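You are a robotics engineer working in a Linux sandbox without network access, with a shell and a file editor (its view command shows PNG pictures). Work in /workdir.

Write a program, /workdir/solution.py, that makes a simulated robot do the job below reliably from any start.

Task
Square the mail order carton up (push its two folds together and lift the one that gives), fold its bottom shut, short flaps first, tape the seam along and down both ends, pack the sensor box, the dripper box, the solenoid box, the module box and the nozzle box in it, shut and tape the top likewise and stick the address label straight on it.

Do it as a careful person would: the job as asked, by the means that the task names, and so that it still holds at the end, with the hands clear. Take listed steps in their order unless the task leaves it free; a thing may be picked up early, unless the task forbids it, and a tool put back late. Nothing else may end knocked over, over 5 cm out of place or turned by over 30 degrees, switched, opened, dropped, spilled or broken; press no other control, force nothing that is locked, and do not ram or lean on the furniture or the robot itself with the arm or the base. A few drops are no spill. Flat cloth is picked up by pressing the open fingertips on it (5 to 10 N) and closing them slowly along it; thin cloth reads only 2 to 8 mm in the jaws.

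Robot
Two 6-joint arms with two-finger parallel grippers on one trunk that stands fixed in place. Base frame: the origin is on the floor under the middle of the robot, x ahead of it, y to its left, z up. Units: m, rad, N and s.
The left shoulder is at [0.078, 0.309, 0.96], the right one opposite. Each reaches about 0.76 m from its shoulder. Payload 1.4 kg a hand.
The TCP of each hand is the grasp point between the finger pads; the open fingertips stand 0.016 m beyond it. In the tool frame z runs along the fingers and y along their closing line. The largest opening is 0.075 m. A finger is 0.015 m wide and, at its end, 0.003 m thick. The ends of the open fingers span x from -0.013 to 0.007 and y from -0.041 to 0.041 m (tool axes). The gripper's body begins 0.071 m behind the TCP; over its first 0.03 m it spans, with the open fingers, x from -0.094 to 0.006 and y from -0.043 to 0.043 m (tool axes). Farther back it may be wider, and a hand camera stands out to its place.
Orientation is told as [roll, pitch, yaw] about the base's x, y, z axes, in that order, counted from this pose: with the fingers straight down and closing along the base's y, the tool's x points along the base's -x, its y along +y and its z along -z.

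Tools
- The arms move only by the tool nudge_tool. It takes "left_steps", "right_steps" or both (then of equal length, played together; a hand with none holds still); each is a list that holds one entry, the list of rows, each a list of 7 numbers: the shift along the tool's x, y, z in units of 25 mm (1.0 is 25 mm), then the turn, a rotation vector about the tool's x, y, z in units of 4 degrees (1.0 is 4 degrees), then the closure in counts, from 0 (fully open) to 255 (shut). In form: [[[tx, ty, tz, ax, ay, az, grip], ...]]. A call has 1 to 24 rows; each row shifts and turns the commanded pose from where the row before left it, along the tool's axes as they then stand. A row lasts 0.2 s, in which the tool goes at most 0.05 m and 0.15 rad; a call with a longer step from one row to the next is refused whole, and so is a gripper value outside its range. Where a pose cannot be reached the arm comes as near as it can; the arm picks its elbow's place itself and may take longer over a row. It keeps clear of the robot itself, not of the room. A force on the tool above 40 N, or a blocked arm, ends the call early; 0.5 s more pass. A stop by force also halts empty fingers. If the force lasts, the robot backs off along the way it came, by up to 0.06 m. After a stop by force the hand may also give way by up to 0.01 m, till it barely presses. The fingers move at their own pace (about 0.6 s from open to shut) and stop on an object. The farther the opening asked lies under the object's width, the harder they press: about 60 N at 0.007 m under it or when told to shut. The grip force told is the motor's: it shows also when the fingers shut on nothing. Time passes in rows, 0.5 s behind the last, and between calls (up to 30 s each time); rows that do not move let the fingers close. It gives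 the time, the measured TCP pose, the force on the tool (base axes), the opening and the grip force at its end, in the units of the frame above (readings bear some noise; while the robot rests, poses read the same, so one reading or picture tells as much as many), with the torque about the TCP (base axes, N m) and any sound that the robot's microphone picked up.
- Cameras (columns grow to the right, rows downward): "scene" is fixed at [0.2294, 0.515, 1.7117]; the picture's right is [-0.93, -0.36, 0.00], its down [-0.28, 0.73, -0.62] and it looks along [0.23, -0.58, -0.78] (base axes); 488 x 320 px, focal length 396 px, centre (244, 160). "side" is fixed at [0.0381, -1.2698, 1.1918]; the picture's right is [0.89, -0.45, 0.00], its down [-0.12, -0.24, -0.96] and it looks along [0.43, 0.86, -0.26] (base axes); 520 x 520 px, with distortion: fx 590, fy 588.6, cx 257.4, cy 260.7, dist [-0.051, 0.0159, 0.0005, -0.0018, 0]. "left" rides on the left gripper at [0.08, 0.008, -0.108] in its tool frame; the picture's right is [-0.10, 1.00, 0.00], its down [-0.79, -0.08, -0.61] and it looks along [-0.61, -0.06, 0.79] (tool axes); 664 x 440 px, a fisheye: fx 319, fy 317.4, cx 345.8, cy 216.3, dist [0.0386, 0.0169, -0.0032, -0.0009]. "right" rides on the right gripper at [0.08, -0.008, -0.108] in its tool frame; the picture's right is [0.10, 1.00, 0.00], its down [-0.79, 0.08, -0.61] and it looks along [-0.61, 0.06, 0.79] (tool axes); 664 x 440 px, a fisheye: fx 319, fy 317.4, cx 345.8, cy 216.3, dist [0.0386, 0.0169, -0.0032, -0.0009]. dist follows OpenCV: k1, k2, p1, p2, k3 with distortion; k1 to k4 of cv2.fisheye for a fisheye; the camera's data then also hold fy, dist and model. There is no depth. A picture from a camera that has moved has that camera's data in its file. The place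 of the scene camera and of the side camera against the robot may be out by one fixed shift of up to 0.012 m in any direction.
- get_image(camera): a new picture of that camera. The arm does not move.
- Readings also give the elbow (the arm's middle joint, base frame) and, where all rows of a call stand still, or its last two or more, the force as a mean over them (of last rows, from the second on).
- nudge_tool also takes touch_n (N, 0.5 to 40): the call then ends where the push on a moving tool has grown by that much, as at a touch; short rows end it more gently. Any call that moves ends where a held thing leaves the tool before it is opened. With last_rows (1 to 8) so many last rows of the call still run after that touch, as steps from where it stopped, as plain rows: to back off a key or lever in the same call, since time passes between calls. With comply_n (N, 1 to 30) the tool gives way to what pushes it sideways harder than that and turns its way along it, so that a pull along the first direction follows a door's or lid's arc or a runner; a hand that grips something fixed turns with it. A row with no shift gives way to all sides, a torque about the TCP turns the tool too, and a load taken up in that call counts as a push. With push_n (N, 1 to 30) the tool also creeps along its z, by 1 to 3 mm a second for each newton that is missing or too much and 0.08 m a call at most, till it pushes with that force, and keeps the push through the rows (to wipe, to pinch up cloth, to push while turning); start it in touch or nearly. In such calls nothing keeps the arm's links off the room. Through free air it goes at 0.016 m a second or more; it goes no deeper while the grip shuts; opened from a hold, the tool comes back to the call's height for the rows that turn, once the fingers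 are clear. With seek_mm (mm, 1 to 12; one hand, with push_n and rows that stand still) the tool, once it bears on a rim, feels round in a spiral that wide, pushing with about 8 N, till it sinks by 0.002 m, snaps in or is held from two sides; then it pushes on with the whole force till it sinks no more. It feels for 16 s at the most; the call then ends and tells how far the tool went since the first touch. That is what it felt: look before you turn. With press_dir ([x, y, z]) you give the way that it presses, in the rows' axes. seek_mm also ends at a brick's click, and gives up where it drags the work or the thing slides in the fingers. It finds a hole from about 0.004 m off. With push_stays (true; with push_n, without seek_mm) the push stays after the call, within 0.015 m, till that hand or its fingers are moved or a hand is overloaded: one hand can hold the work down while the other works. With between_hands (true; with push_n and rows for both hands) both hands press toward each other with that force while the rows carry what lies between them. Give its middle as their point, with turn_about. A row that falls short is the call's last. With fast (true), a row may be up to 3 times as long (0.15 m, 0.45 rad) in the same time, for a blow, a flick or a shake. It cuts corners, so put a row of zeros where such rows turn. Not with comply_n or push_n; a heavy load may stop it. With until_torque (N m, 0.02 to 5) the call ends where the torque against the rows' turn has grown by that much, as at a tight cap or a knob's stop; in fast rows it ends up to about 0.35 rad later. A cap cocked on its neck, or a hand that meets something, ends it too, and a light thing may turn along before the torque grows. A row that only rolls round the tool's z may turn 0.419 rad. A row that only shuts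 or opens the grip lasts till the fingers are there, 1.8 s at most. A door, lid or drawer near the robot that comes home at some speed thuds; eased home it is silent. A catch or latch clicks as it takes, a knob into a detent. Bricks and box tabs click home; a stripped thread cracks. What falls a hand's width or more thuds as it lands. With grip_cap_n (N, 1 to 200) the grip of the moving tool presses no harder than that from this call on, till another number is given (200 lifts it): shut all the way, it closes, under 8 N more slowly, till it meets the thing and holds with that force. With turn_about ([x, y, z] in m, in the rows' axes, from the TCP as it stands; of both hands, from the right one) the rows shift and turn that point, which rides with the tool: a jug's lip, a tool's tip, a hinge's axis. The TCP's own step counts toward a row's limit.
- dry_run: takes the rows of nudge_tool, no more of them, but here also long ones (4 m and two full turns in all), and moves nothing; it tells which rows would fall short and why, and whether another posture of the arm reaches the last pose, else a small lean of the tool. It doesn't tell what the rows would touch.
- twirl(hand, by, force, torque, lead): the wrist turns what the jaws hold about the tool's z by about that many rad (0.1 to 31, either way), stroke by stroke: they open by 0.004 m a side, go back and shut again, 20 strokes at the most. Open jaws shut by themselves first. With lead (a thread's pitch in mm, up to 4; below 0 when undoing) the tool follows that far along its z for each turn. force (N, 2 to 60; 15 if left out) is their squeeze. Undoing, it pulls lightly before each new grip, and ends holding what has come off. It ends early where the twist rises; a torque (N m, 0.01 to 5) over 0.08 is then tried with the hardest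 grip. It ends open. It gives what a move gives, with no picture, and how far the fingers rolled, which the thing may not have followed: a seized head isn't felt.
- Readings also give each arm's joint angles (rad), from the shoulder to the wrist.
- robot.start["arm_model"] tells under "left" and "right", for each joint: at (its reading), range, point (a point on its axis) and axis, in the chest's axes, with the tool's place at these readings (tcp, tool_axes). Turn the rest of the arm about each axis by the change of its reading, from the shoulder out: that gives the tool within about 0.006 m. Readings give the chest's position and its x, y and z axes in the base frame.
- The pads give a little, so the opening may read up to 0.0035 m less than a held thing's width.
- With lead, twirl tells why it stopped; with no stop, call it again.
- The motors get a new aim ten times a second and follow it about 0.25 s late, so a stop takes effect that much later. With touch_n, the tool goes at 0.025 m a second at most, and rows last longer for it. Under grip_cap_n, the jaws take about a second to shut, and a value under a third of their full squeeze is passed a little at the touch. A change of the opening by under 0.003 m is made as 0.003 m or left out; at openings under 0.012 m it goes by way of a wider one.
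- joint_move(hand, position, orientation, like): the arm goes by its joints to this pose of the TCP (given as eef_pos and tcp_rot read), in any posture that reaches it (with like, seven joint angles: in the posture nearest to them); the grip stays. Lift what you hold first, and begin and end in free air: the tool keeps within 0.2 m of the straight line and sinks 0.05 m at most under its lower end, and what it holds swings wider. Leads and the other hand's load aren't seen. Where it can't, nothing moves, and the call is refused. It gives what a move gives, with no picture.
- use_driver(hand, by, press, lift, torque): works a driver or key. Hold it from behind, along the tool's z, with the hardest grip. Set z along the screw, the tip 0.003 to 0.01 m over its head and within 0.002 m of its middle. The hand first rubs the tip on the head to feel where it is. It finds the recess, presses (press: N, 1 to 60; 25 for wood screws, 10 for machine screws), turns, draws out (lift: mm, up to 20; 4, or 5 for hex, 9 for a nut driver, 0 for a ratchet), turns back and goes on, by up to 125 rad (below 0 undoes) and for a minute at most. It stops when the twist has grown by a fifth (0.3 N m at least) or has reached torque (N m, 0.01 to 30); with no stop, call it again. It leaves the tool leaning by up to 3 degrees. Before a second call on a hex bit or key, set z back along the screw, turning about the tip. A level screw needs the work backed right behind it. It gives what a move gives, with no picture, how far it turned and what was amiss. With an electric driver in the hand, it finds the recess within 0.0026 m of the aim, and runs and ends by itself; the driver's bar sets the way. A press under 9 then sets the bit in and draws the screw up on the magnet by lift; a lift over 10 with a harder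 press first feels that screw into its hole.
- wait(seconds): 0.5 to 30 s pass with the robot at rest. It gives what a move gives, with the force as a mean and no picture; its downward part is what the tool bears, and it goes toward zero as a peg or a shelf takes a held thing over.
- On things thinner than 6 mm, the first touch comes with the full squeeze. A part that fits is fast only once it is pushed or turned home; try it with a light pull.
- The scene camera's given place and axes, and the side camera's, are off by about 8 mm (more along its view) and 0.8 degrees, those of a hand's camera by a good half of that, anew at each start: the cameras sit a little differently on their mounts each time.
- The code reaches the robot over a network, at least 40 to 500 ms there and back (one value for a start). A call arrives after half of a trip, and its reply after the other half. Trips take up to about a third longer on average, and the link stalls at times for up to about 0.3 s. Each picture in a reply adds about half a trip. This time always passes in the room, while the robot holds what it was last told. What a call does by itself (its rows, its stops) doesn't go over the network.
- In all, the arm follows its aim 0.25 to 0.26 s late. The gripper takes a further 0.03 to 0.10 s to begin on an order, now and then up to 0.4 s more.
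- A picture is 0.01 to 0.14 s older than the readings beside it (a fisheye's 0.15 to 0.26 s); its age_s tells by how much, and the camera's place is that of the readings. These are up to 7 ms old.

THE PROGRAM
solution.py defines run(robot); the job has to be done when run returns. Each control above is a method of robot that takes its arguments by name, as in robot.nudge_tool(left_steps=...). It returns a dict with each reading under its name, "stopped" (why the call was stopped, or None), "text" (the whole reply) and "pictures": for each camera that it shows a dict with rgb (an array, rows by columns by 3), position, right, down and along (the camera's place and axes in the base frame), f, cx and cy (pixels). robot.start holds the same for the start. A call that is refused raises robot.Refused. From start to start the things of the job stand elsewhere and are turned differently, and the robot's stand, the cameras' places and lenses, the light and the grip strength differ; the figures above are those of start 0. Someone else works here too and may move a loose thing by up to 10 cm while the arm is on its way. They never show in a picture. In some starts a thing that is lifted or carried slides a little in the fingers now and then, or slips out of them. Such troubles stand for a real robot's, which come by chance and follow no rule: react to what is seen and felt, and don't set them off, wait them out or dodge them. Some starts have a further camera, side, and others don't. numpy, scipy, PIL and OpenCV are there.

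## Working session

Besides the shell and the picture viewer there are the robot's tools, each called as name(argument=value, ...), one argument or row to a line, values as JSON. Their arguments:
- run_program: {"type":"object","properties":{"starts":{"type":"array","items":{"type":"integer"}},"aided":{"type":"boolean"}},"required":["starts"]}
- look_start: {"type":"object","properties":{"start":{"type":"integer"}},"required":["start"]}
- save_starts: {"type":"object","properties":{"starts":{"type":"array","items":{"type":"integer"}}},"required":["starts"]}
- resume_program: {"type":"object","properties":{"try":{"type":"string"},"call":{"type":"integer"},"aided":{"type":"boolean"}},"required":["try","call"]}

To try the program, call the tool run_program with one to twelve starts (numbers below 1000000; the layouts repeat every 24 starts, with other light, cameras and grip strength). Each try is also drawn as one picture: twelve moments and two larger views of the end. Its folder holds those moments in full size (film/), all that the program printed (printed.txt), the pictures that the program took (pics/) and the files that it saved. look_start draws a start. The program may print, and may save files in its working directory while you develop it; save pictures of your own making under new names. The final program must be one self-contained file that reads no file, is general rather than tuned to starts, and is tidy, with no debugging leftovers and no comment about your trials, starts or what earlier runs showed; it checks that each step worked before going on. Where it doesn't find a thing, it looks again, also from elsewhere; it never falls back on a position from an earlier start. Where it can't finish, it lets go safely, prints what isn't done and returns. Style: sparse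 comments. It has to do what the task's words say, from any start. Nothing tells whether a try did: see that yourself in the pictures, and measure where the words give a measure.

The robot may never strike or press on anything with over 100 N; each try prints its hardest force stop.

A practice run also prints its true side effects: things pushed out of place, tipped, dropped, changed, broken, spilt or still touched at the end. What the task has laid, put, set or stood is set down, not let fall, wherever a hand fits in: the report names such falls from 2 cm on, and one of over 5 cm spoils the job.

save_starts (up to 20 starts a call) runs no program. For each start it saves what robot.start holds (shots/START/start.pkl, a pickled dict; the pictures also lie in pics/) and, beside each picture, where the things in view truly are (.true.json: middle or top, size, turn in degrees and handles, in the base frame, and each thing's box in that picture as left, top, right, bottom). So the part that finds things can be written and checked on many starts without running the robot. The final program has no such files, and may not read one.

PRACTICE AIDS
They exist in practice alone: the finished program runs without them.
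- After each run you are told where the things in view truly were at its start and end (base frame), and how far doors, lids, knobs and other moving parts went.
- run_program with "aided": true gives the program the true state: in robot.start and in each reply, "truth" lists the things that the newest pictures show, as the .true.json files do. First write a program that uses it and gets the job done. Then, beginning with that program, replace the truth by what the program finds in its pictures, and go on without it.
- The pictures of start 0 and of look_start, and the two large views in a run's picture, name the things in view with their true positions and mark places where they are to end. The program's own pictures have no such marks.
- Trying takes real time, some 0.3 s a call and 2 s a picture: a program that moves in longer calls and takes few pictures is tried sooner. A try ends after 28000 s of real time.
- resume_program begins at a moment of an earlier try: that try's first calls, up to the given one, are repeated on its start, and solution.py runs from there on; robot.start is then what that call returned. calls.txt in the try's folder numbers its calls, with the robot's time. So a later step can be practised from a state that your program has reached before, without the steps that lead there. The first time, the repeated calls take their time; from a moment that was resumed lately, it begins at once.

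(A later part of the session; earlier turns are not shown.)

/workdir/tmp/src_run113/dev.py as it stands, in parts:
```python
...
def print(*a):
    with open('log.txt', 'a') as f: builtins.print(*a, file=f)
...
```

run_program(
  starts=[196,197,198,199,200,201,202,203,204,205,206,218],
)

```text
start 196: the program ran to its end; ended at 1857 s after 938 calls; force stops 0; side effects: none; picture: runs/115_start196/film.png
truly, at the start (base frame, m): mail order carton middle [0.46, -0.242, 0.742], turned -72.0 degrees; sensor box middle [0.558, -0.025, 0.76], turned 76.0 degrees; mail order carton inside top [0.418, -0.255, 0.828], turned -72.0 degrees; dripper box middle [0.46, 0.0, 0.757], turned -95.0 degrees; solenoid box middle [0.425, 0.097, 0.76], turned -121.0 degrees; module box middle [0.407, 0.188, 0.756], turned -84.0 degrees; nozzle box middle [0.659, 0.097, 0.755], turned 88.0 degrees; address label middle [0.752, -0.027, 0.815], turned -86.0 degrees; mail order carton left bottom flap middle [0.364, -0.236, 0.749], turned to 0.0 degrees (shut 90.0, open 0.0); mail order carton front bottom flap middle [0.371, -0.27, 0.742], turned to 0.0 degrees (shut 90.0, open 0.0); mail order carton left wall middle [0.45, -0.208, 0.749], turned to 2.0 degrees (shut 90.0, open 0.0); mail order carton left top flap middle [0.535, -0.181, 0.749], turned to 0.0 degrees (shut 90.0, open 0.0); mail order carton front top flap middle [0.55, -0.213, 0.742], turned to 0.0 degrees (shut 90.0, open 0.0); mail order carton back bottom flap middle [0.423, -0.432, 0.752], turned to 0.0 degrees (shut 90.0, open 0.0); mail order carton back wall middle [0.512, -0.403, 0.752], turned to 178.0 degrees (shut 90.0, open 0.0); mail order carton right bottom flap middle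 [0.437, -0.464, 0.745], turned to -0.0 degrees (shut 90.0, open 0.0)
truly, at the end (base frame, m): mail order carton middle [0.507, -0.072, 0.792], turned -27.0 degrees; sensor box middle [0.519, -0.211, 0.767], turned -28.0 degrees; mail order carton inside top [0.468, -0.149, 0.748], turned -27.0 degrees; dripper box middle [0.519, -0.209, 0.805], turned -26.0 degrees; solenoid box middle [0.552, -0.153, 0.799], turned 153.0 degrees; module box middle [0.564, -0.157, 0.763], turned -26.0 degrees; nozzle box middle [0.489, -0.12, 0.758], turned 153.0 degrees; address label middle [0.467, -0.18, 0.845], turned -115.0 degrees
truly, parts that move: mail order carton left bottom flap turns from 90 (shut) to 0 (open) degrees: 0 at the start, 0 to 148.7 on the way, 89.7 at the end; mail order carton front bottom flap turns from 90 (shut) to 0 (open) degrees: 0 at the start, -0.6 to 90.3 on the way, 90 at the end; mail order carton left wall turns from 90 (shut) to 0 (open) degrees: 2 at the start, 2 to 135 on the way, 90.3 at the end; mail order carton left top flap turns from 90 (shut) to 0 (open) degrees: 0 at the start, 0 to 156.3 on the way, 93.6 at the end; mail order carton front top flap turns from 90 (shut) to 0 (open) degrees: 0 at the start, -0.7 to 90.3 on the way, 90.2 at the end; mail order carton back bottom flap turns from 90 (shut) to 0 (open) degrees: 0 at the start, -2.5 to 90.3 on the way, 90 at the end; mail order carton back wall turns from 90 (shut) to 0 (open) degrees: 178 at the start, 45 to 178 on the way, 89.7 at the end; mail order carton right bottom flap turns from 90 (shut) to 0 (open) degrees: -0 at the start, -0 to 139.5 on the way, 89.7 at the end
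The carton is packed, taped and labelled.

start 197: the program ran to its end; ended at 1727 s after 956 calls; force stops 0; side effects: none; picture: runs/115_start197/film.png
truly, at the start (base frame, m): mail order carton middle [0.528, -0.208, 0.742], turned -101.0 degrees; sensor box middle [0.582, 0.032, 0.76], turned 86.0 degrees; mail order carton inside top [0.484, -0.199, 0.828], turned -101.0 degrees; dripper box middle [0.383, -0.021, 0.757], turned -74.0 degrees; solenoid box middle [0.511, 0.118, 0.76], turned -178.0 degrees; module box middle [0.408, 0.111, 0.756], turned 179.0 degrees; nozzle box middle [0.39, 0.219, 0.755], turned -162.0 degrees; address label middle [0.668, 0.022, 0.815], turned -83.0 degrees; mail order carton front bottom flap middle [0.436, -0.19, 0.742], turned to 0.0 degrees (shut 90.0, open 0.0); mail order carton left bottom flap middle [0.447, -0.156, 0.749], turned to 0.0 degrees (shut 90.0, open 0.0); mail order carton back bottom flap middle [0.403, -0.356, 0.752], turned to 0.0 degrees (shut 90.0, open 0.0); mail order carton left wall middle [0.535, -0.174, 0.749], turned to 2.0 degrees (shut 90.0, open 0.0); mail order carton right bottom flap middle [0.4, -0.392, 0.745], turned to -0.0 degrees (shut 90.0, open 0.0); mail order carton back wall middle [0.495, -0.375, 0.752], turned to 178.0 degrees (shut 90.0, open 0.0); mail order carton right wall middle [0.488, -0.409, 0.745], turned to 2.0 degrees (shut 90.0, open 0.0); mail order carton left top flap middle [0.623, -0.191, 0.749], turned to 0.0 degrees (shut 90.0, open 0.0)
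truly, at the end (base frame, m): mail order carton middle [0.519, -0.075, 0.792], turned -30.0 degrees; sensor box middle [0.525, -0.212, 0.767], turned 150.0 degrees; mail order carton inside top [0.476, -0.15, 0.748], turned -30.0 degrees; dripper box middle [0.526, -0.215, 0.805], turned -30.0 degrees; solenoid box middle [0.562, -0.161, 0.799], turned 150.0 degrees; module box middle [0.568, -0.165, 0.763], turned 150.0 degrees; nozzle box middle [0.496, -0.123, 0.758], turned 149.0 degrees; address label middle [0.47, -0.18, 0.845], turned -119.0 degrees
truly, parts that move: mail order carton front bottom flap turns from 90 (shut) to 0 (open) degrees: 0 at the start, -0.2 to 90.3 on the way, 90 at the end; mail order carton left bottom flap turns from 90 (shut) to 0 (open) degrees: 0 at the start, 0 to 150.8 on the way, 89.7 at the end; mail order carton back bottom flap turns from 90 (shut) to 0 (open) degrees: 0 at the start, -2.5 to 90.3 on the way, 90 at the end; mail order carton left wall turns from 90 (shut) to 0 (open) degrees: 2 at the start, 2 to 92.5 on the way, 90.3 at the end; mail order carton right bottom flap turns from 90 (shut) to 0 (open) degrees: -0 at the start, -0 to 144.5 on the way, 89.7 at the end; mail order carton back wall turns from 90 (shut) to 0 (open) degrees: 178 at the start, 45 to 178 on the way, 89.7 at the end; mail order carton right wall turns from 90 (shut) to 0 (open) degrees: 2 at the start, 2 to 135 on the way, 90.3 at the end; mail order carton left top flap turns from 90 (shut) to 0 (open) degrees: 0 at the start, 0 to 157.5 on the way, 94.1 at the end
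Couldn't make room: the solenoid isn't where it was
The carton is packed, taped and labelled.

start 198: the program ran to its end; ended at 1723 s after 931 calls; force stops 0; side effects: none; picture: runs/115_start198/film.png
truly, at the start (base frame, m): mail order carton middle [0.461, -0.129, 0.742], turned -59.0 degrees; sensor box middle [0.58, 0.258, 0.76], turned 21.0 degrees; mail order carton inside top [0.423, -0.151, 0.828], turned -59.0 degrees; dripper box middle [0.492, 0.107, 0.757], turned -104.0 degrees; solenoid box middle [0.452, 0.204, 0.76], turned 73.0 degrees; module box middle [0.399, 0.083, 0.756], turned -86.0 degrees; nozzle box middle [0.454, 0.322, 0.755], turned 147.0 degrees; address label middle [0.686, 0.12, 0.815], turned -107.0 degrees; mail order carton left bottom flap middle [0.366, -0.144, 0.749], turned to 0.0 degrees (shut 90.0, open 0.0); mail order carton front bottom flap middle [0.381, -0.176, 0.742], turned to 0.0 degrees (shut 90.0, open 0.0); mail order carton left wall middle [0.443, -0.098, 0.749], turned to 2.0 degrees (shut 90.0, open 0.0); mail order carton left top flap middle [0.521, -0.053, 0.749], turned to 0.0 degrees (shut 90.0, open 0.0); mail order carton front top flap middle [0.542, -0.081, 0.742], turned to 0.0 degrees (shut 90.0, open 0.0); mail order carton back bottom flap middle [0.467, -0.323, 0.752], turned to 0.0 degrees (shut 90.0, open 0.0); mail order carton back wall middle [0.548, -0.275, 0.752], turned to 178.0 degrees (shut 90.0, open 0.0); mail order carton right bottom flap middle [0.488, -0.351, 0.745], turned to -0.0 degrees (shut 90.0, open 0.0)
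truly, at the end (base frame, m): mail order carton middle [0.491, -0.077, 0.792], turned -28.0 degrees; sensor box middle [0.495, -0.216, 0.767], turned -29.0 degrees; mail order carton inside top [0.449, -0.154, 0.748], turned -28.0 degrees; dripper box middle [0.496, -0.216, 0.805], turned 151.0 degrees; solenoid box middle [0.542, -0.163, 0.799], turned 151.0 degrees; module box middle [0.543, -0.168, 0.763], turned -29.0 degrees; nozzle box middle [0.469, -0.128, 0.758], turned 151.0 degrees; address label middle [0.439, -0.183, 0.845], turned -117.0 degrees; mail order carton back wall middle [0.407, -0.229, 0.792], turned to 89.6 degrees (shut 90.0, open 0.0); mail order carton back top flap middle [0.427, -0.191, 0.843], turned to 90.2 degrees (shut 90.0, open 0.0); red tape gun middle [0.58, -0.52, 0.769], turned 27.0 degrees
truly, parts that move: mail order carton left bottom flap turns from 90 (shut) to 0 (open) degrees: 0 at the start, -0.5 to 150.6 on the way, 89.7 at the end; mail order carton front bottom flap turns from 90 (shut) to 0 (open) degrees: 0 at the start, -0.3 to 90.3 on the way, 90 at the end; mail order carton left wall turns from 90 (shut) to 0 (open) degrees: 2 at the start, 2 to 94.9 on the way, 90.4 at the end; mail order carton left top flap turns from 90 (shut) to 0 (open) degrees: 0 at the start, 0 to 153.6 on the way, 91.8 at the end; mail order carton front top flap turns from 90 (shut) to 0 (open) degrees: 0 at the start, -1.1 to 90.3 on the way, 90.2 at the end; mail order carton back bottom flap turns from 90 (shut) to 0 (open) degrees: 0 at the start, -2.5 to 90.3 on the way, 90 at the end; mail order carton back wall turns from 90 (shut) to 0 (open) degrees: 178 at the start, 45 to 178 on the way, 89.6 at the end; mail order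 carton right bottom flap turns from 90 (shut) to 0 (open) degrees: -0 at the start, -0 to 135.3 on the way, 89.7 at the end
Couldn't pack the module box: the module isn't where it was
The carton is packed, taped and labelled.

start 199: the program ran to its end; ended at 1779 s after 920 calls; force stops 0; side effects: none; picture: runs/115_start199/film.png
truly, at the start (base frame, m): mail order carton middle [0.402, -0.117, 0.742], turned -75.0 degrees; sensor box middle [0.495, 0.292, 0.76], turned -174.0 degrees; mail order carton inside top [0.359, -0.129, 0.828], turned -75.0 degrees; dripper box middle [0.507, 0.105, 0.757], turned -145.0 degrees; solenoid box middle [0.408, 0.159, 0.76], turned -130.0 degrees; module box middle [0.315, 0.149, 0.756], turned 112.0 degrees; nozzle box middle [0.379, 0.294, 0.755], turned -18.0 degrees; address label middle [0.611, 0.147, 0.815], turned -79.0 degrees; mail order carton left bottom flap middle [0.306, -0.107, 0.749], turned to 0.0 degrees (shut 90.0, open 0.0); mail order carton front bottom flap middle [0.312, -0.142, 0.742], turned to 0.0 degrees (shut 90.0, open 0.0); mail order carton left wall middle [0.393, -0.083, 0.749], turned to 2.0 degrees (shut 90.0, open 0.0); mail order carton left top flap middle [0.48, -0.059, 0.749], turned to 0.0 degrees (shut 90.0, open 0.0); mail order carton back bottom flap middle [0.357, -0.306, 0.752], turned to 0.0 degrees (shut 90.0, open 0.0); mail order carton front top flap middle [0.493, -0.092, 0.742], turned to 0.0 degrees (shut 90.0, open 0.0); mail order carton back wall middle [0.447, -0.281, 0.752], turned to 178.0 degrees (shut 90.0, open 0.0); mail order carton right bottom flap middle [0.37, -0.338, 0.745], turned to -0.0 degrees (shut 90.0, open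 0.0)
truly, at the end (base frame, m): mail order carton middle [0.515, -0.077, 0.792], turned -31.0 degrees; sensor box middle [0.513, -0.216, 0.767], turned 149.0 degrees; mail order carton inside top [0.47, -0.151, 0.748], turned -31.0 degrees; dripper box middle [0.513, -0.218, 0.805], turned 148.0 degrees; solenoid box middle [0.561, -0.166, 0.799], turned 148.0 degrees; module box middle [0.563, -0.169, 0.763], turned 148.0 degrees; nozzle box middle [0.489, -0.124, 0.758], turned -30.0 degrees; address label middle [0.459, -0.188, 0.845], turned -120.0 degrees
truly, parts that move: mail order carton left bottom flap turns from 90 (shut) to 0 (open) degrees: 0 at the start, 0 to 148.3 on the way, 89.7 at the end; mail order carton front bottom flap turns from 90 (shut) to 0 (open) degrees: 0 at the start, -2.8 to 90.3 on the way, 90 at the end; mail order carton left wall turns from 90 (shut) to 0 (open) degrees: 2 at the start, 2 to 109.7 on the way, 90 at the end; mail order carton left top flap turns from 90 (shut) to 0 (open) degrees: 0 at the start, -0.5 to 154.5 on the way, 92.7 at the end; mail order carton back bottom flap turns from 90 (shut) to 0 (open) degrees: 0 at the start, -2.4 to 90.3 on the way, 90 at the end; mail order carton front top flap turns from 90 (shut) to 0 (open) degrees: 0 at the start, 0 to 90.3 on the way, 90.2 at the end; mail order carton back wall turns from 90 (shut) to 0 (open) degrees: 178 at the start, 45 to 178 on the way, 90 at the end; mail order carton right bottom flap turns from 90 (shut) to 0 (open) degrees: -0 at the start, -0 to 142 on the way, 89.7 at the end
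Couldn't pack the dripper box: the dripper isn't where it was
The carton is packed, taped and labelled.

start 200: the program ran to its end; ended at 1741 s after 956 calls; force stops 0; side effects: none; picture: runs/115_start200/film.png
truly, at the start (base frame, m): mail order carton middle [0.366, -0.134, 0.742], turned -80.0 degrees; sensor box middle [0.511, 0.138, 0.76], turned -112.0 degrees; mail order carton inside top [0.322, -0.142, 0.828], turned -80.0 degrees; dripper box middle [0.415, 0.063, 0.757], turned -79.0 degrees; solenoid box middle [0.32, 0.293, 0.76], turned -159.0 degrees; module box middle [0.406, 0.162, 0.756], turned 171.0 degrees; nozzle box middle [0.502, 0.236, 0.755], turned 171.0 degrees; address label middle [0.623, 0.099, 0.815], turned -93.0 degrees; mail order carton left bottom flap middle [0.271, -0.116, 0.749], turned to 0.0 degrees (shut 90.0, open 0.0); mail order carton front bottom flap middle [0.273, -0.151, 0.742], turned to 0.0 degrees (shut 90.0, open 0.0); mail order carton left wall middle [0.359, -0.1, 0.749], turned to 2.0 degrees (shut 90.0, open 0.0); mail order carton left top flap middle [0.448, -0.084, 0.749], turned to 0.0 degrees (shut 90.0, open 0.0); mail order carton front top flap middle [0.458, -0.118, 0.742], turned to 0.0 degrees (shut 90.0, open 0.0); mail order carton back bottom flap middle [0.304, -0.318, 0.752], turned to 0.0 degrees (shut 90.0, open 0.0); mail order carton back wall middle [0.396, -0.302, 0.752], turned to 178.0 degrees (shut 90.0, open 0.0); mail order carton right bottom flap middle [0.314, -0.352, 0.745], turned to -0.0 degrees (shut 90.0, open 0.0)
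truly, at the end (base frame, m): mail order carton middle [0.544, -0.079, 0.792], turned -27.0 degrees; sensor box middle [0.557, -0.216, 0.767], turned 151.0 degrees; mail order carton inside top [0.505, -0.156, 0.748], turned -27.0 degrees; dripper box middle [0.551, -0.214, 0.805], turned -29.0 degrees; solenoid box middle [0.591, -0.161, 0.799], turned 151.0 degrees; module box middle [0.599, -0.166, 0.763], turned 150.0 degrees; nozzle box middle [0.524, -0.128, 0.758], turned 152.0 degrees; address label middle [0.497, -0.195, 0.845], turned -117.0 degrees; mail order carton back wall middle [0.464, -0.233, 0.792], turned to 89.4 degrees (shut 90.0, open 0.0); red tape gun middle [0.566, -0.499, 0.769], turned 13.0 degrees; mail order carton back top flap middle [0.483, -0.195, 0.843], turned to 90.2 degrees (shut 90.0, open 0.0)
truly, parts that move: mail order carton left bottom flap turns from 90 (shut) to 0 (open) degrees: 0 at the start, -0.8 to 144.1 on the way, 89.7 at the end; mail order carton front bottom flap turns from 90 (shut) to 0 (open) degrees: 0 at the start, -3.2 to 90.3 on the way, 90 at the end; mail order carton left wall turns from 90 (shut) to 0 (open) degrees: 2 at the start, 2 to 92.5 on the way, 90.6 at the end; mail order carton left top flap turns from 90 (shut) to 0 (open) degrees: 0 at the start, 0 to 147.8 on the way, 89.9 at the end; mail order carton front top flap turns from 90 (shut) to 0 (open) degrees: 0 at the start, -0.1 to 90.3 on the way, 90.2 at the end; mail order carton back bottom flap turns from 90 (shut) to 0 (open) degrees: 0 at the start, -3.4 to 90.3 on the way, 90 at the end; mail order carton back wall turns from 90 (shut) to 0 (open) degrees: 178 at the start, 45 to 178 on the way, 89.4 at the end; mail order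 carton right bottom flap turns from 90 (shut) to 0 (open) degrees: -0 at the start, -0 to 143.6 on the way, 89.7 at the end
The carton is packed, taped and labelled.

start 201: the program ran to its end; ended at 1698 s after 921 calls; force stops 0; side effects: none; picture: runs/115_start201/film.png
truly, at the start (base frame, m): mail order carton middle [0.501, -0.16, 0.742], turned -116.0 degrees; sensor box middle [0.504, 0.069, 0.76], turned -71.0 degrees; mail order carton inside top [0.461, -0.141, 0.828], turned -116.0 degrees; dripper box middle [0.329, 0.141, 0.757], turned 96.0 degrees; solenoid box middle [0.597, 0.243, 0.76], turned -109.0 degrees; module box middle [0.413, 0.104, 0.756], turned -74.0 degrees; nozzle box middle [0.513, 0.246, 0.755], turned -175.0 degrees; address label middle [0.625, 0.104, 0.815], turned -109.0 degrees; mail order carton front bottom flap middle [0.417, -0.12, 0.742], turned to 0.0 degrees (shut 90.0, open 0.0); mail order carton left bottom flap middle [0.436, -0.09, 0.749], turned to 0.0 degrees (shut 90.0, open 0.0); mail order carton back bottom flap middle [0.343, -0.273, 0.752], turned to 0.0 degrees (shut 90.0, open 0.0); mail order carton left wall middle [0.517, -0.129, 0.749], turned to 2.0 degrees (shut 90.0, open 0.0); mail order carton right bottom flap middle [0.332, -0.306, 0.745], turned to -0.0 degrees (shut 90.0, open 0.0); mail order carton back wall middle [0.428, -0.313, 0.752], turned to 178.0 degrees (shut 90.0, open 0.0); mail order carton right wall middle [0.412, -0.345, 0.745], turned to 2.0 degrees (shut 90.0, open 0.0); mail order carton left top flap middle [0.598, -0.168, 0.749], turned to 0.0 degrees (shut 90.0, open 0.0)
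truly, at the end (base frame, m): mail order carton middle [0.516, -0.061, 0.792], turned -31.0 degrees; sensor box middle [0.515, -0.195, 0.767], turned -33.0 degrees; mail order carton inside top [0.472, -0.135, 0.748], turned -31.0 degrees; dripper box middle [0.516, -0.196, 0.805], turned 145.0 degrees; solenoid box middle [0.56, -0.146, 0.799], turned 146.0 degrees; module box middle [0.565, -0.153, 0.763], turned -33.0 degrees; nozzle box middle [0.492, -0.109, 0.759], turned 148.0 degrees; address label middle [0.459, -0.167, 0.845], turned -121.0 degrees; red tape gun middle [0.451, -0.549, 0.769], turned 11.0 degrees
truly, parts that move: mail order carton front bottom flap turns from 90 (shut) to 0 (open) degrees: 0 at the start, -0.9 to 90.3 on the way, 90 at the end; mail order carton left bottom flap turns from 90 (shut) to 0 (open) degrees: 0 at the start, -0.4 to 149.8 on the way, 89.7 at the end; mail order carton back bottom flap turns from 90 (shut) to 0 (open) degrees: 0 at the start, -2.5 to 90.3 on the way, 90 at the end; mail order carton left wall turns from 90 (shut) to 0 (open) degrees: 2 at the start, 2 to 135 on the way, 90.6 at the end; mail order carton right bottom flap turns from 90 (shut) to 0 (open) degrees: -0 at the start, -0 to 148.1 on the way, 89.7 at the end; mail order carton back wall turns from 90 (shut) to 0 (open) degrees: 178 at the start, 45 to 178 on the way, 89.4 at the end; mail order carton right wall turns from 90 (shut) to 0 (open) degrees: 2 at the start, 2 to 135 on the way, 90.6 at the end; mail order carton left top flap turns from 90 (shut) to 0 (open) degrees: 0 at the start, -1 to 154.2 on the way, 92.2 at the end
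The carton is packed, taped and labelled.

start 202: the program ran to its end; ended at 1782 s after 950 calls; force stops 0; side effects: none; picture: runs/115_start202/film.png
truly, at the start (base frame, m): mail order carton middle [0.526, -0.219, 0.742], turned -82.0 degrees; sensor box middle [0.499, 0.104, 0.76], turned 153.0 degrees; mail order carton inside top [0.481, -0.225, 0.828], turned -82.0 degrees; dripper box middle [0.456, -0.008, 0.757], turned -29.0 degrees; solenoid box middle [0.35, 0.16, 0.76], turned -77.0 degrees; module box middle [0.475, 0.235, 0.756], turned -54.0 degrees; nozzle box middle [0.35, 0.066, 0.755], turned -151.0 degrees; address label middle [0.614, 0.084, 0.815], turned -100.0 degrees; mail order carton left bottom flap middle [0.431, -0.197, 0.749], turned to 0.0 degrees (shut 90.0, open 0.0); mail order carton front bottom flap middle [0.433, -0.233, 0.742], turned to 0.0 degrees (shut 90.0, open 0.0); mail order carton left wall middle [0.52, -0.184, 0.749], turned to 2.0 degrees (shut 90.0, open 0.0); mail order carton back bottom flap middle [0.457, -0.401, 0.752], turned to 0.0 degrees (shut 90.0, open 0.0); mail order carton left top flap middle [0.609, -0.171, 0.749], turned to 0.0 degrees (shut 90.0, open 0.0); mail order carton right bottom flap middle [0.466, -0.435, 0.745], turned to -0.0 degrees (shut 90.0, open 0.0); mail order carton front top flap middle [0.618, -0.205, 0.742], turned to 0.0 degrees (shut 90.0, open 0.0); mail order carton back wall middle [0.55, -0.387, 0.752], turned to 178.0 degrees (shut 90.0, open 0.0)
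truly, at the end (base frame, m): mail order carton middle [0.506, -0.068, 0.792], turned -30.0 degrees; sensor box middle [0.505, -0.204, 0.767], turned 149.0 degrees; mail order carton inside top [0.463, -0.143, 0.748], turned -30.0 degrees; dripper box middle [0.509, -0.203, 0.805], turned -31.0 degrees; solenoid box middle [0.554, -0.153, 0.799], turned -31.0 degrees; module box middle [0.559, -0.157, 0.763], turned -30.0 degrees; nozzle box middle [0.481, -0.117, 0.759], turned -31.0 degrees; address label middle [0.454, -0.18, 0.846], turned -119.0 degrees
truly, parts that move: mail order carton left bottom flap turns from 90 (shut) to 0 (open) degrees: 0 at the start, 0 to 151.9 on the way, 89.7 at the end; mail order carton front bottom flap turns from 90 (shut) to 0 (open) degrees: 0 at the start, -1.5 to 90.3 on the way, 90 at the end; mail order carton left wall turns from 90 (shut) to 0 (open) degrees: 2 at the start, 2 to 135 on the way, 90.1 at the end; mail order carton back bottom flap turns from 90 (shut) to 0 (open) degrees: 0 at the start, -2.5 to 90.3 on the way, 90 at the end; mail order carton left top flap turns from 90 (shut) to 0 (open) degrees: 0 at the start, 0 to 155.4 on the way, 93.2 at the end; mail order carton right bottom flap turns from 90 (shut) to 0 (open) degrees: -0 at the start, -0 to 146.5 on the way, 89.7 at the end; mail order carton front top flap turns from 90 (shut) to 0 (open) degrees: 0 at the start, -0.6 to 90.3 on the way, 90.2 at the end; mail order carton back wall turns from 90 (shut) to 0 (open) degrees: 178 at the start, 45 to 178 on the way, 89.9 at the end
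The carton is packed, taped and labelled.

start 203: the program ran to its end; ended at 1641 s after 897 calls; force stops 0; side effects: none; picture: runs/115_start203/film.png
truly, at the start (base frame, m): mail order carton middle [0.459, -0.104, 0.742], turned -93.0 degrees; sensor box middle [0.457, 0.218, 0.76], turned 141.0 degrees; mail order carton inside top [0.415, -0.102, 0.828], turned -93.0 degrees; dripper box middle [0.479, 0.103, 0.757], turned -106.0 degrees; solenoid box middle [0.421, 0.32, 0.76], turned -122.0 degrees; module box middle [0.375, 0.075, 0.756], turned 104.0 degrees; nozzle box middle [0.56, 0.21, 0.755], turned -112.0 degrees; address label middle [0.671, 0.084, 0.815], turned -81.0 degrees; mail order carton left bottom flap middle [0.371, -0.065, 0.749], turned to 0.0 degrees (shut 90.0, open 0.0); mail order carton front bottom flap middle [0.366, -0.1, 0.742], turned to 0.0 degrees (shut 90.0, open 0.0); mail order carton left wall middle [0.461, -0.069, 0.749], turned to 2.0 degrees (shut 90.0, open 0.0); mail order carton back bottom flap middle [0.358, -0.27, 0.752], turned to 0.0 degrees (shut 90.0, open 0.0); mail order carton right bottom flap middle [0.36, -0.305, 0.745], turned to -0.0 degrees (shut 90.0, open 0.0); mail order carton back wall middle [0.452, -0.274, 0.752], turned to 178.0 degrees (shut 90.0, open 0.0); mail order carton left top flap middle [0.551, -0.073, 0.749], turned to 0.0 degrees (shut 90.0, open 0.0); mail order carton front top flap middle [0.553, -0.108, 0.742], turned to 0.0 degrees (shut 90.0, open 0.0)
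truly, at the end (base frame, m): mail order carton middle [0.539, -0.072, 0.792], turned -25.0 degrees; sensor box middle [0.555, -0.21, 0.767], turned 154.0 degrees; mail order carton inside top [0.502, -0.151, 0.748], turned -25.0 degrees; dripper box middle [0.556, -0.211, 0.805], turned 154.0 degrees; solenoid box middle [0.591, -0.156, 0.799], turned 154.0 degrees; module box middle [0.597, -0.157, 0.763], turned 154.0 degrees; nozzle box middle [0.521, -0.122, 0.758], turned 152.0 degrees; address label middle [0.494, -0.187, 0.845], turned -115.0 degrees; mail order carton back wall middle [0.465, -0.229, 0.792], turned to 90.0 degrees (shut 90.0, open 0.0); red tape gun middle [0.568, -0.501, 0.769], turned -11.0 degrees; mail order carton back top flap middle [0.483, -0.19, 0.843], turned to 90.1 degrees (shut 90.0, open 0.0)
truly, parts that move: mail order carton left bottom flap turns from 90 (shut) to 0 (open) degrees: 0 at the start, 0 to 151.3 on the way, 89.7 at the end; mail order carton front bottom flap turns from 90 (shut) to 0 (open) degrees: 0 at the start, -2.9 to 90.3 on the way, 90 at the end; mail order carton left wall turns from 90 (shut) to 0 (open) degrees: 2 at the start, 2 to 95.6 on the way, 90 at the end; mail order carton back bottom flap turns from 90 (shut) to 0 (open) degrees: 0 at the start, -2.5 to 90.3 on the way, 90 at the end; mail order carton right bottom flap turns from 90 (shut) to 0 (open) degrees: -0 at the start, -0 to 145.7 on the way, 89.7 at the end; mail order carton back wall turns from 90 (shut) to 0 (open) degrees: 178 at the start, 45 to 178 on the way, 90 at the end; mail order carton left top flap turns from 90 (shut) to 0 (open) degrees: 0 at the start, 0 to 164.6 on the way, 98.8 at the end; mail order carton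 front top flap turns from 90 (shut) to 0 (open) degrees: 0 at the start, -0.6 to 90.3 on the way, 90.2 at the end
The carton is packed, taped and labelled.

start 204: the program ran to its end; ended at 1651 s after 930 calls; force stops 0; side effects: none; picture: runs/115_start204/film.png
truly, at the start (base frame, m): mail order carton middle [0.473, -0.06, 0.742], turned -77.0 degrees; sensor box middle [0.603, 0.275, 0.76], turned 82.0 degrees; mail order carton inside top [0.43, -0.071, 0.828], turned -77.0 degrees; dripper box middle [0.364, 0.375, 0.757], turned -4.0 degrees; solenoid box middle [0.399, 0.249, 0.76], turned 49.0 degrees; module box middle [0.4, 0.145, 0.756], turned -112.0 degrees; nozzle box middle [0.315, 0.138, 0.755], turned -149.0 degrees; address label middle [0.643, 0.14, 0.815], turned -84.0 degrees; mail order carton left bottom flap middle [0.378, -0.047, 0.749], turned to 0.0 degrees (shut 90.0, open 0.0); mail order carton front bottom flap middle [0.382, -0.082, 0.742], turned to 0.0 degrees (shut 90.0, open 0.0); mail order carton left wall middle [0.465, -0.026, 0.749], turned to 2.0 degrees (shut 90.0, open 0.0); mail order carton back bottom flap middle [0.421, -0.247, 0.752], turned to 0.0 degrees (shut 90.0, open 0.0); mail order carton left top flap middle [0.553, -0.006, 0.749], turned to 0.0 degrees (shut 90.0, open 0.0); mail order carton right bottom flap middle [0.433, -0.281, 0.745], turned to -0.0 degrees (shut 90.0, open 0.0); mail order carton front top flap middle [0.565, -0.039, 0.742], turned to 0.0 degrees (shut 90.0, open 0.0); mail order carton back wall middle [0.512, -0.226, 0.752], turned to 178.0 degrees (shut 90.0, open 0.0)
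truly, at the end (base frame, m): mail order carton middle [0.518, -0.084, 0.792], turned -28.0 degrees; sensor box middle [0.521, -0.219, 0.767], turned -29.0 degrees; mail order carton inside top [0.477, -0.161, 0.748], turned -28.0 degrees; dripper box middle [0.523, -0.218, 0.805], turned -27.0 degrees; solenoid box middle [0.563, -0.165, 0.799], turned -29.0 degrees; module box middle [0.571, -0.174, 0.763], turned 151.0 degrees; nozzle box middle [0.496, -0.134, 0.758], turned 153.0 degrees; address label middle [0.468, -0.194, 0.846], turned -117.0 degrees; mail order carton back wall middle [0.435, -0.237, 0.792], turned to 89.2 degrees (shut 90.0, open 0.0); mail order carton back top flap middle [0.455, -0.199, 0.843], turned to 90.2 degrees (shut 90.0, open 0.0); red tape gun middle [0.56, -0.414, 0.769], turned 23.0 degrees
truly, parts that move: mail order carton left bottom flap turns from 90 (shut) to 0 (open) degrees: 0 at the start, -4.1 to 150.7 on the way, 89.7 at the end; mail order carton front bottom flap turns from 90 (shut) to 0 (open) degrees: 0 at the start, -0.5 to 90.3 on the way, 90 at the end; mail order carton left wall turns from 90 (shut) to 0 (open) degrees: 2 at the start, 2 to 135 on the way, 90.8 at the end; mail order carton back bottom flap turns from 90 (shut) to 0 (open) degrees: 0 at the start, -2.4 to 90.3 on the way, 90 at the end; mail order carton left top flap turns from 90 (shut) to 0 (open) degrees: 0 at the start, -0.1 to 154.4 on the way, 92.3 at the end; mail order carton right bottom flap turns from 90 (shut) to 0 (open) degrees: -0 at the start, -0 to 134.7 on the way, 89.7 at the end; mail order carton front top flap turns from 90 (shut) to 0 (open) degrees: 0 at the start, -1 to 90.3 on the way, 90.2 at the end; mail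 order carton back wall turns from 90 (shut) to 0 (open) degrees: 178 at the start, 45 to 178 on the way, 89.2 at the end
The carton is packed, taped and labelled.

start 205: the program ran to its end; ended at 1679 s after 894 calls; force stops 0; side effects: none; picture: runs/115_start205/film.png
truly, at the start (base frame, m): mail order carton middle [0.48, -0.095, 0.742], turned -90.0 degrees; sensor box middle [0.545, 0.253, 0.76], turned 107.0 degrees; mail order carton inside top [0.435, -0.095, 0.828], turned -90.0 degrees; dripper box middle [0.439, 0.09, 0.757], turned -76.0 degrees; solenoid box middle [0.46, 0.197, 0.76], turned 71.0 degrees; module box middle [0.549, 0.071, 0.756], turned -20.0 degrees; nozzle box middle [0.397, 0.309, 0.755], turned -73.0 degrees; address label middle [0.655, 0.145, 0.815], turned -90.0 degrees; mail order carton front bottom flap middle [0.386, -0.095, 0.742], turned to 0.0 degrees (shut 90.0, open 0.0); mail order carton left bottom flap middle [0.39, -0.06, 0.749], turned to 0.0 degrees (shut 90.0, open 0.0); mail order carton back bottom flap middle [0.386, -0.265, 0.752], turned to 0.0 degrees (shut 90.0, open 0.0); mail order carton left wall middle [0.48, -0.06, 0.749], turned to 2.0 degrees (shut 90.0, open 0.0); mail order carton right bottom flap middle [0.39, -0.3, 0.745], turned to -0.0 degrees (shut 90.0, open 0.0); mail order carton back wall middle [0.48, -0.265, 0.752], turned to 178.0 degrees (shut 90.0, open 0.0); mail order carton right wall middle [0.48, -0.3, 0.745], turned to 2.0 degrees (shut 90.0, open 0.0); mail order carton left top flap middle [0.57, -0.06, 0.749], turned to 0.0 degrees (shut 90.0, open 0.0)
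truly, at the end (base frame, m): mail order carton middle [0.522, -0.073, 0.792], turned -30.0 degrees; sensor box middle [0.52, -0.206, 0.767], turned 149.0 degrees; mail order carton inside top [0.478, -0.148, 0.748], turned -30.0 degrees; dripper box middle [0.524, -0.208, 0.805], turned -32.0 degrees; solenoid box middle [0.563, -0.157, 0.799], turned 148.0 degrees; module box middle [0.572, -0.165, 0.763], turned -31.0 degrees; nozzle box middle [0.493, -0.121, 0.758], turned 150.0 degrees; address label middle [0.465, -0.186, 0.845], turned -120.0 degrees; red tape gun middle [0.512, -0.513, 0.769], turned 11.0 degrees; mail order carton back wall middle [0.434, -0.223, 0.792], turned to 89.8 degrees (shut 90.0, open 0.0); mail order carton back top flap middle [0.456, -0.186, 0.843], turned to 90.1 degrees (shut 90.0, open 0.0)
truly, parts that move: mail order carton front bottom flap turns from 90 (shut) to 0 (open) degrees: 0 at the start, -2.7 to 90.3 on the way, 90 at the end; mail order carton left bottom flap turns from 90 (shut) to 0 (open) degrees: 0 at the start, 0 to 147 on the way, 89.7 at the end; mail order carton back bottom flap turns from 90 (shut) to 0 (open) degrees: 0 at the start, -2.9 to 90.3 on the way, 90 at the end; mail order carton left wall turns from 90 (shut) to 0 (open) degrees: 2 at the start, 2 to 110.4 on the way, 90.2 at the end; mail order carton right bottom flap turns from 90 (shut) to 0 (open) degrees: -0 at the start, -0 to 145.6 on the way, 89.7 at the end; mail order carton back wall turns from 90 (shut) to 0 (open) degrees: 178 at the start, 45 to 178 on the way, 89.8 at the end; mail order carton right wall turns from 90 (shut) to 0 (open) degrees: 2 at the start, 2 to 135 on the way, 90.2 at the end; mail order carton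 left top flap turns from 90 (shut) to 0 (open) degrees: 0 at the start, -0.7 to 155.6 on the way, 93.1 at the end
The carton is packed, taped and labelled.

start 206: the program ran to its end; ended at 1899 s after 919 calls; force stops 0; side effects: none; picture: runs/115_start206/film.png
truly, at the start (base frame, m): mail order carton middle [0.53, -0.195, 0.742], turned -90.0 degrees; sensor box middle [0.597, -0.019, 0.76], turned 143.0 degrees; mail order carton inside top [0.485, -0.195, 0.828], turned -90.0 degrees; dripper box middle [0.555, 0.136, 0.757], turned 66.0 degrees; solenoid box middle [0.408, 0.181, 0.76], turned 1.0 degrees; module box middle [0.447, 0.038, 0.756], turned 82.0 degrees; nozzle box middle [0.713, 0.147, 0.755], turned 14.0 degrees; address label middle [0.705, 0.045, 0.815], turned -90.0 degrees; mail order carton front bottom flap middle [0.436, -0.195, 0.742], turned to 0.0 degrees (shut 90.0, open 0.0); mail order carton left bottom flap middle [0.44, -0.16, 0.749], turned to 0.0 degrees (shut 90.0, open 0.0); mail order carton back bottom flap middle [0.436, -0.365, 0.752], turned to 0.0 degrees (shut 90.0, open 0.0); mail order carton left wall middle [0.53, -0.16, 0.749], turned to 2.0 degrees (shut 90.0, open 0.0); mail order carton right bottom flap middle [0.44, -0.4, 0.745], turned to -0.0 degrees (shut 90.0, open 0.0); mail order carton back wall middle [0.53, -0.365, 0.752], turned to 178.0 degrees (shut 90.0, open 0.0); mail order carton right wall middle [0.53, -0.4, 0.745], turned to 2.0 degrees (shut 90.0, open 0.0); mail order carton left top flap middle [0.62, -0.16, 0.749], turned to 0.0 degrees (shut 90.0, open 0.0)
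truly, at the end (base frame, m): mail order carton middle [0.514, -0.072, 0.792], turned -27.0 degrees; sensor box middle [0.523, -0.21, 0.767], turned 152.0 degrees; mail order carton inside top [0.475, -0.149, 0.748], turned -27.0 degrees; dripper box middle [0.528, -0.212, 0.805], turned -26.0 degrees; solenoid box middle [0.563, -0.158, 0.799], turned -27.0 degrees; module box middle [0.569, -0.16, 0.763], turned 152.0 degrees; nozzle box middle [0.492, -0.12, 0.758], turned -32.0 degrees; address label middle [0.463, -0.187, 0.846], turned -117.0 degrees; mail order carton back wall middle [0.435, -0.227, 0.792], turned to 90.0 degrees (shut 90.0, open 0.0); mail order carton back top flap middle [0.455, -0.188, 0.843], turned to 90.2 degrees (shut 90.0, open 0.0); red tape gun middle [0.572, -0.612, 0.769], turned 10.0 degrees
truly, parts that move: mail order carton front bottom flap turns from 90 (shut) to 0 (open) degrees: 0 at the start, -1.2 to 90.4 on the way, 90 at the end; mail order carton left bottom flap turns from 90 (shut) to 0 (open) degrees: 0 at the start, -0.1 to 154.7 on the way, 89.7 at the end; mail order carton back bottom flap turns from 90 (shut) to 0 (open) degrees: 0 at the start, -2.5 to 90.4 on the way, 90 at the end; mail order carton left wall turns from 90 (shut) to 0 (open) degrees: 2 at the start, 2 to 108.1 on the way, 90 at the end; mail order carton right bottom flap turns from 90 (shut) to 0 (open) degrees: -0 at the start, -0 to 141.9 on the way, 89.7 at the end; mail order carton back wall turns from 90 (shut) to 0 (open) degrees: 178 at the start, 45 to 178 on the way, 90 at the end; mail order carton right wall turns from 90 (shut) to 0 (open) degrees: 2 at the start, 2 to 135 on the way, 90 at the end; mail order carton left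 top flap turns from 90 (shut) to 0 (open) degrees: 0 at the start, 0 to 159.6 on the way, 95.5 at the end
The carton is packed, taped and labelled.

start 218: the program ran to its end; ended at 1688 s after 899 calls; force stops 0; side effects: none; picture: runs/115_start218/film.png
truly, at the start (base frame, m): mail order carton middle [0.502, -0.171, 0.742], turned -82.0 degrees; sensor box middle [0.518, 0.106, 0.76], turned -34.0 degrees; mail order carton inside top [0.458, -0.177, 0.828], turned -82.0 degrees; dripper box middle [0.407, 0.024, 0.757], turned 102.0 degrees; solenoid box middle [0.608, 0.254, 0.76], turned -133.0 degrees; module box middle [0.487, 0.246, 0.756], turned -49.0 degrees; nozzle box middle [0.711, -0.067, 0.755], turned 90.0 degrees; address label middle [0.7, 0.104, 0.815], turned -76.0 degrees; mail order carton left bottom flap middle [0.408, -0.148, 0.749], turned to 0.0 degrees (shut 90.0, open 0.0); mail order carton front bottom flap middle [0.409, -0.183, 0.742], turned to 0.0 degrees (shut 90.0, open 0.0); mail order carton left wall middle [0.497, -0.136, 0.749], turned to 2.0 degrees (shut 90.0, open 0.0); mail order carton back bottom flap middle [0.431, -0.352, 0.752], turned to 0.0 degrees (shut 90.0, open 0.0); mail order carton left top flap middle [0.586, -0.124, 0.749], turned to 0.0 degrees (shut 90.0, open 0.0); mail order carton right bottom flap middle [0.44, -0.386, 0.745], turned to -0.0 degrees (shut 90.0, open 0.0); mail order carton front top flap middle [0.595, -0.159, 0.742], turned to 0.0 degrees (shut 90.0, open 0.0); mail order carton back wall middle [0.524, -0.339, 0.752], turned to 178.0 degrees (shut 90.0, open 0.0)
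truly, at the end (base frame, m): mail order carton middle [0.51, -0.082, 0.792], turned -23.0 degrees; sensor box middle [0.528, -0.218, 0.767], turned -23.0 degrees; mail order carton inside top [0.476, -0.162, 0.748], turned -23.0 degrees; dripper box middle [0.527, -0.217, 0.805], turned 159.0 degrees; solenoid box middle [0.563, -0.163, 0.799], turned 156.0 degrees; module box middle [0.571, -0.167, 0.763], turned -24.0 degrees; nozzle box middle [0.493, -0.135, 0.758], turned 159.0 degrees; address label middle [0.473, -0.197, 0.845], turned -112.0 degrees; mail order carton back wall middle [0.443, -0.243, 0.792], turned to 90.0 degrees (shut 90.0, open 0.0); mail order carton back top flap middle [0.459, -0.203, 0.843], turned to 90.2 degrees (shut 90.0, open 0.0); mail order carton left top flap middle [0.404, -0.132, 0.839], turned to 89.9 degrees (shut 90.0, open 0.0); red tape gun middle [0.566, -0.527, 0.769], turned 1.0 degrees; mail order carton back bottom flap middle [0.459, -0.203, 0.742], turned to 90.0 degrees (shut 90.0, open 0.0); mail order carton left wall middle [0.364, -0.116, 0.792], turned to 90.0 degrees (shut 90.0, open 0.0); mail order carton right top flap middle [0.549, -0.192, 0.839], turned to 89.9 degrees (shut 90.0, open 0.0); mail order carton left bottom flap middle [0.404, -0.132, 0.745], turned to 89.7 degrees (shut 90.0, open 0.0)
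truly, parts that move: mail order carton left bottom flap turns from 90 (shut) to 0 (open) degrees: 0 at the start, 0 to 154.8 on the way, 89.7 at the end; mail order carton front bottom flap turns from 90 (shut) to 0 (open) degrees: 0 at the start, -0.8 to 90.4 on the way, 90 at the end; mail order carton left wall turns from 90 (shut) to 0 (open) degrees: 2 at the start, 2 to 107.2 on the way, 90 at the end; mail order carton back bottom flap turns from 90 (shut) to 0 (open) degrees: 0 at the start, -3.6 to 90.4 on the way, 90 at the end; mail order carton left top flap turns from 90 (shut) to 0 (open) degrees: 0 at the start, 0 to 147.1 on the way, 89.9 at the end; mail order carton right bottom flap turns from 90 (shut) to 0 (open) degrees: -0 at the start, -0 to 145.1 on the way, 89.7 at the end; mail order carton front top flap turns from 90 (shut) to 0 (open) degrees: 0 at the start, -0.2 to 90.3 on the way, 90.2 at the end; mail order carton back wall turns from 90 (shut) to 0 (open) degrees: 178 at the start, 45 to 178 on the way, 90 at the end
The carton is packed, taped and labelled.
```

```bash
cd /workdir; cp solution.py tmp/solution_115.py; cat > tmp/ft.py <<'E'
import sys,glob,os,re
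import numpy as np, cv2
run=sys.argv[1]; rows=[]
def cut(f,tag):
    a=cv2.imread(f); h=cv2.cvtColor(a,cv2.COLOR_BGR2HSV)
    a=a[0:270,170:530]; a=np.clip(a*(135/max(a.mean(),60)),0,255).astype(np.uint8); a=cv2.resize(a,(248,186),interpolation=cv2.INTER_AREA)
    cv2.putText(a,tag,(2,12),0,0.42,(0,255,255),1); return a
for s in sys.argv[2:]:
    d=f'/workdir/runs/{run}_start{s}/pics/'
    P=sorted((int(m[1]),m[2]) for f in os.listdir(d) if (m:=re.match(r'(\d+)_(\w+)\.png',f)))
    ims=[]
    for i in range(1,len(P)):
        if P[i][0]-P[i-1][0]>=40:
            H=[p for p in P[i:] if p[1]!='scene']
            for k in (3,5,6): ims.append(cut(d+'%03d_%s.png'%H[k],'%s %d %s'%(s,*H[k])))
    print(s,len(ims)//3,end='; '); rows.append(np.hstack((ims+[0*ims[0]]*6)[:6]))
cv2.imwrite(os.environ.get('O','/workdir/tmp/o.png'),np.vstack(rows))
E
python3 tmp/ft.py 115 196 197 198 199 200 201; O=tmp/o2.png python3 tmp/ft.py 115 202 203 204 205 206 218
```

```text
196 2; 197 2; 198 2; 199 2; 200 2; 201 2; 202 2; 203 2; 204 2; 205 2; 206 2; 218 2; 
```

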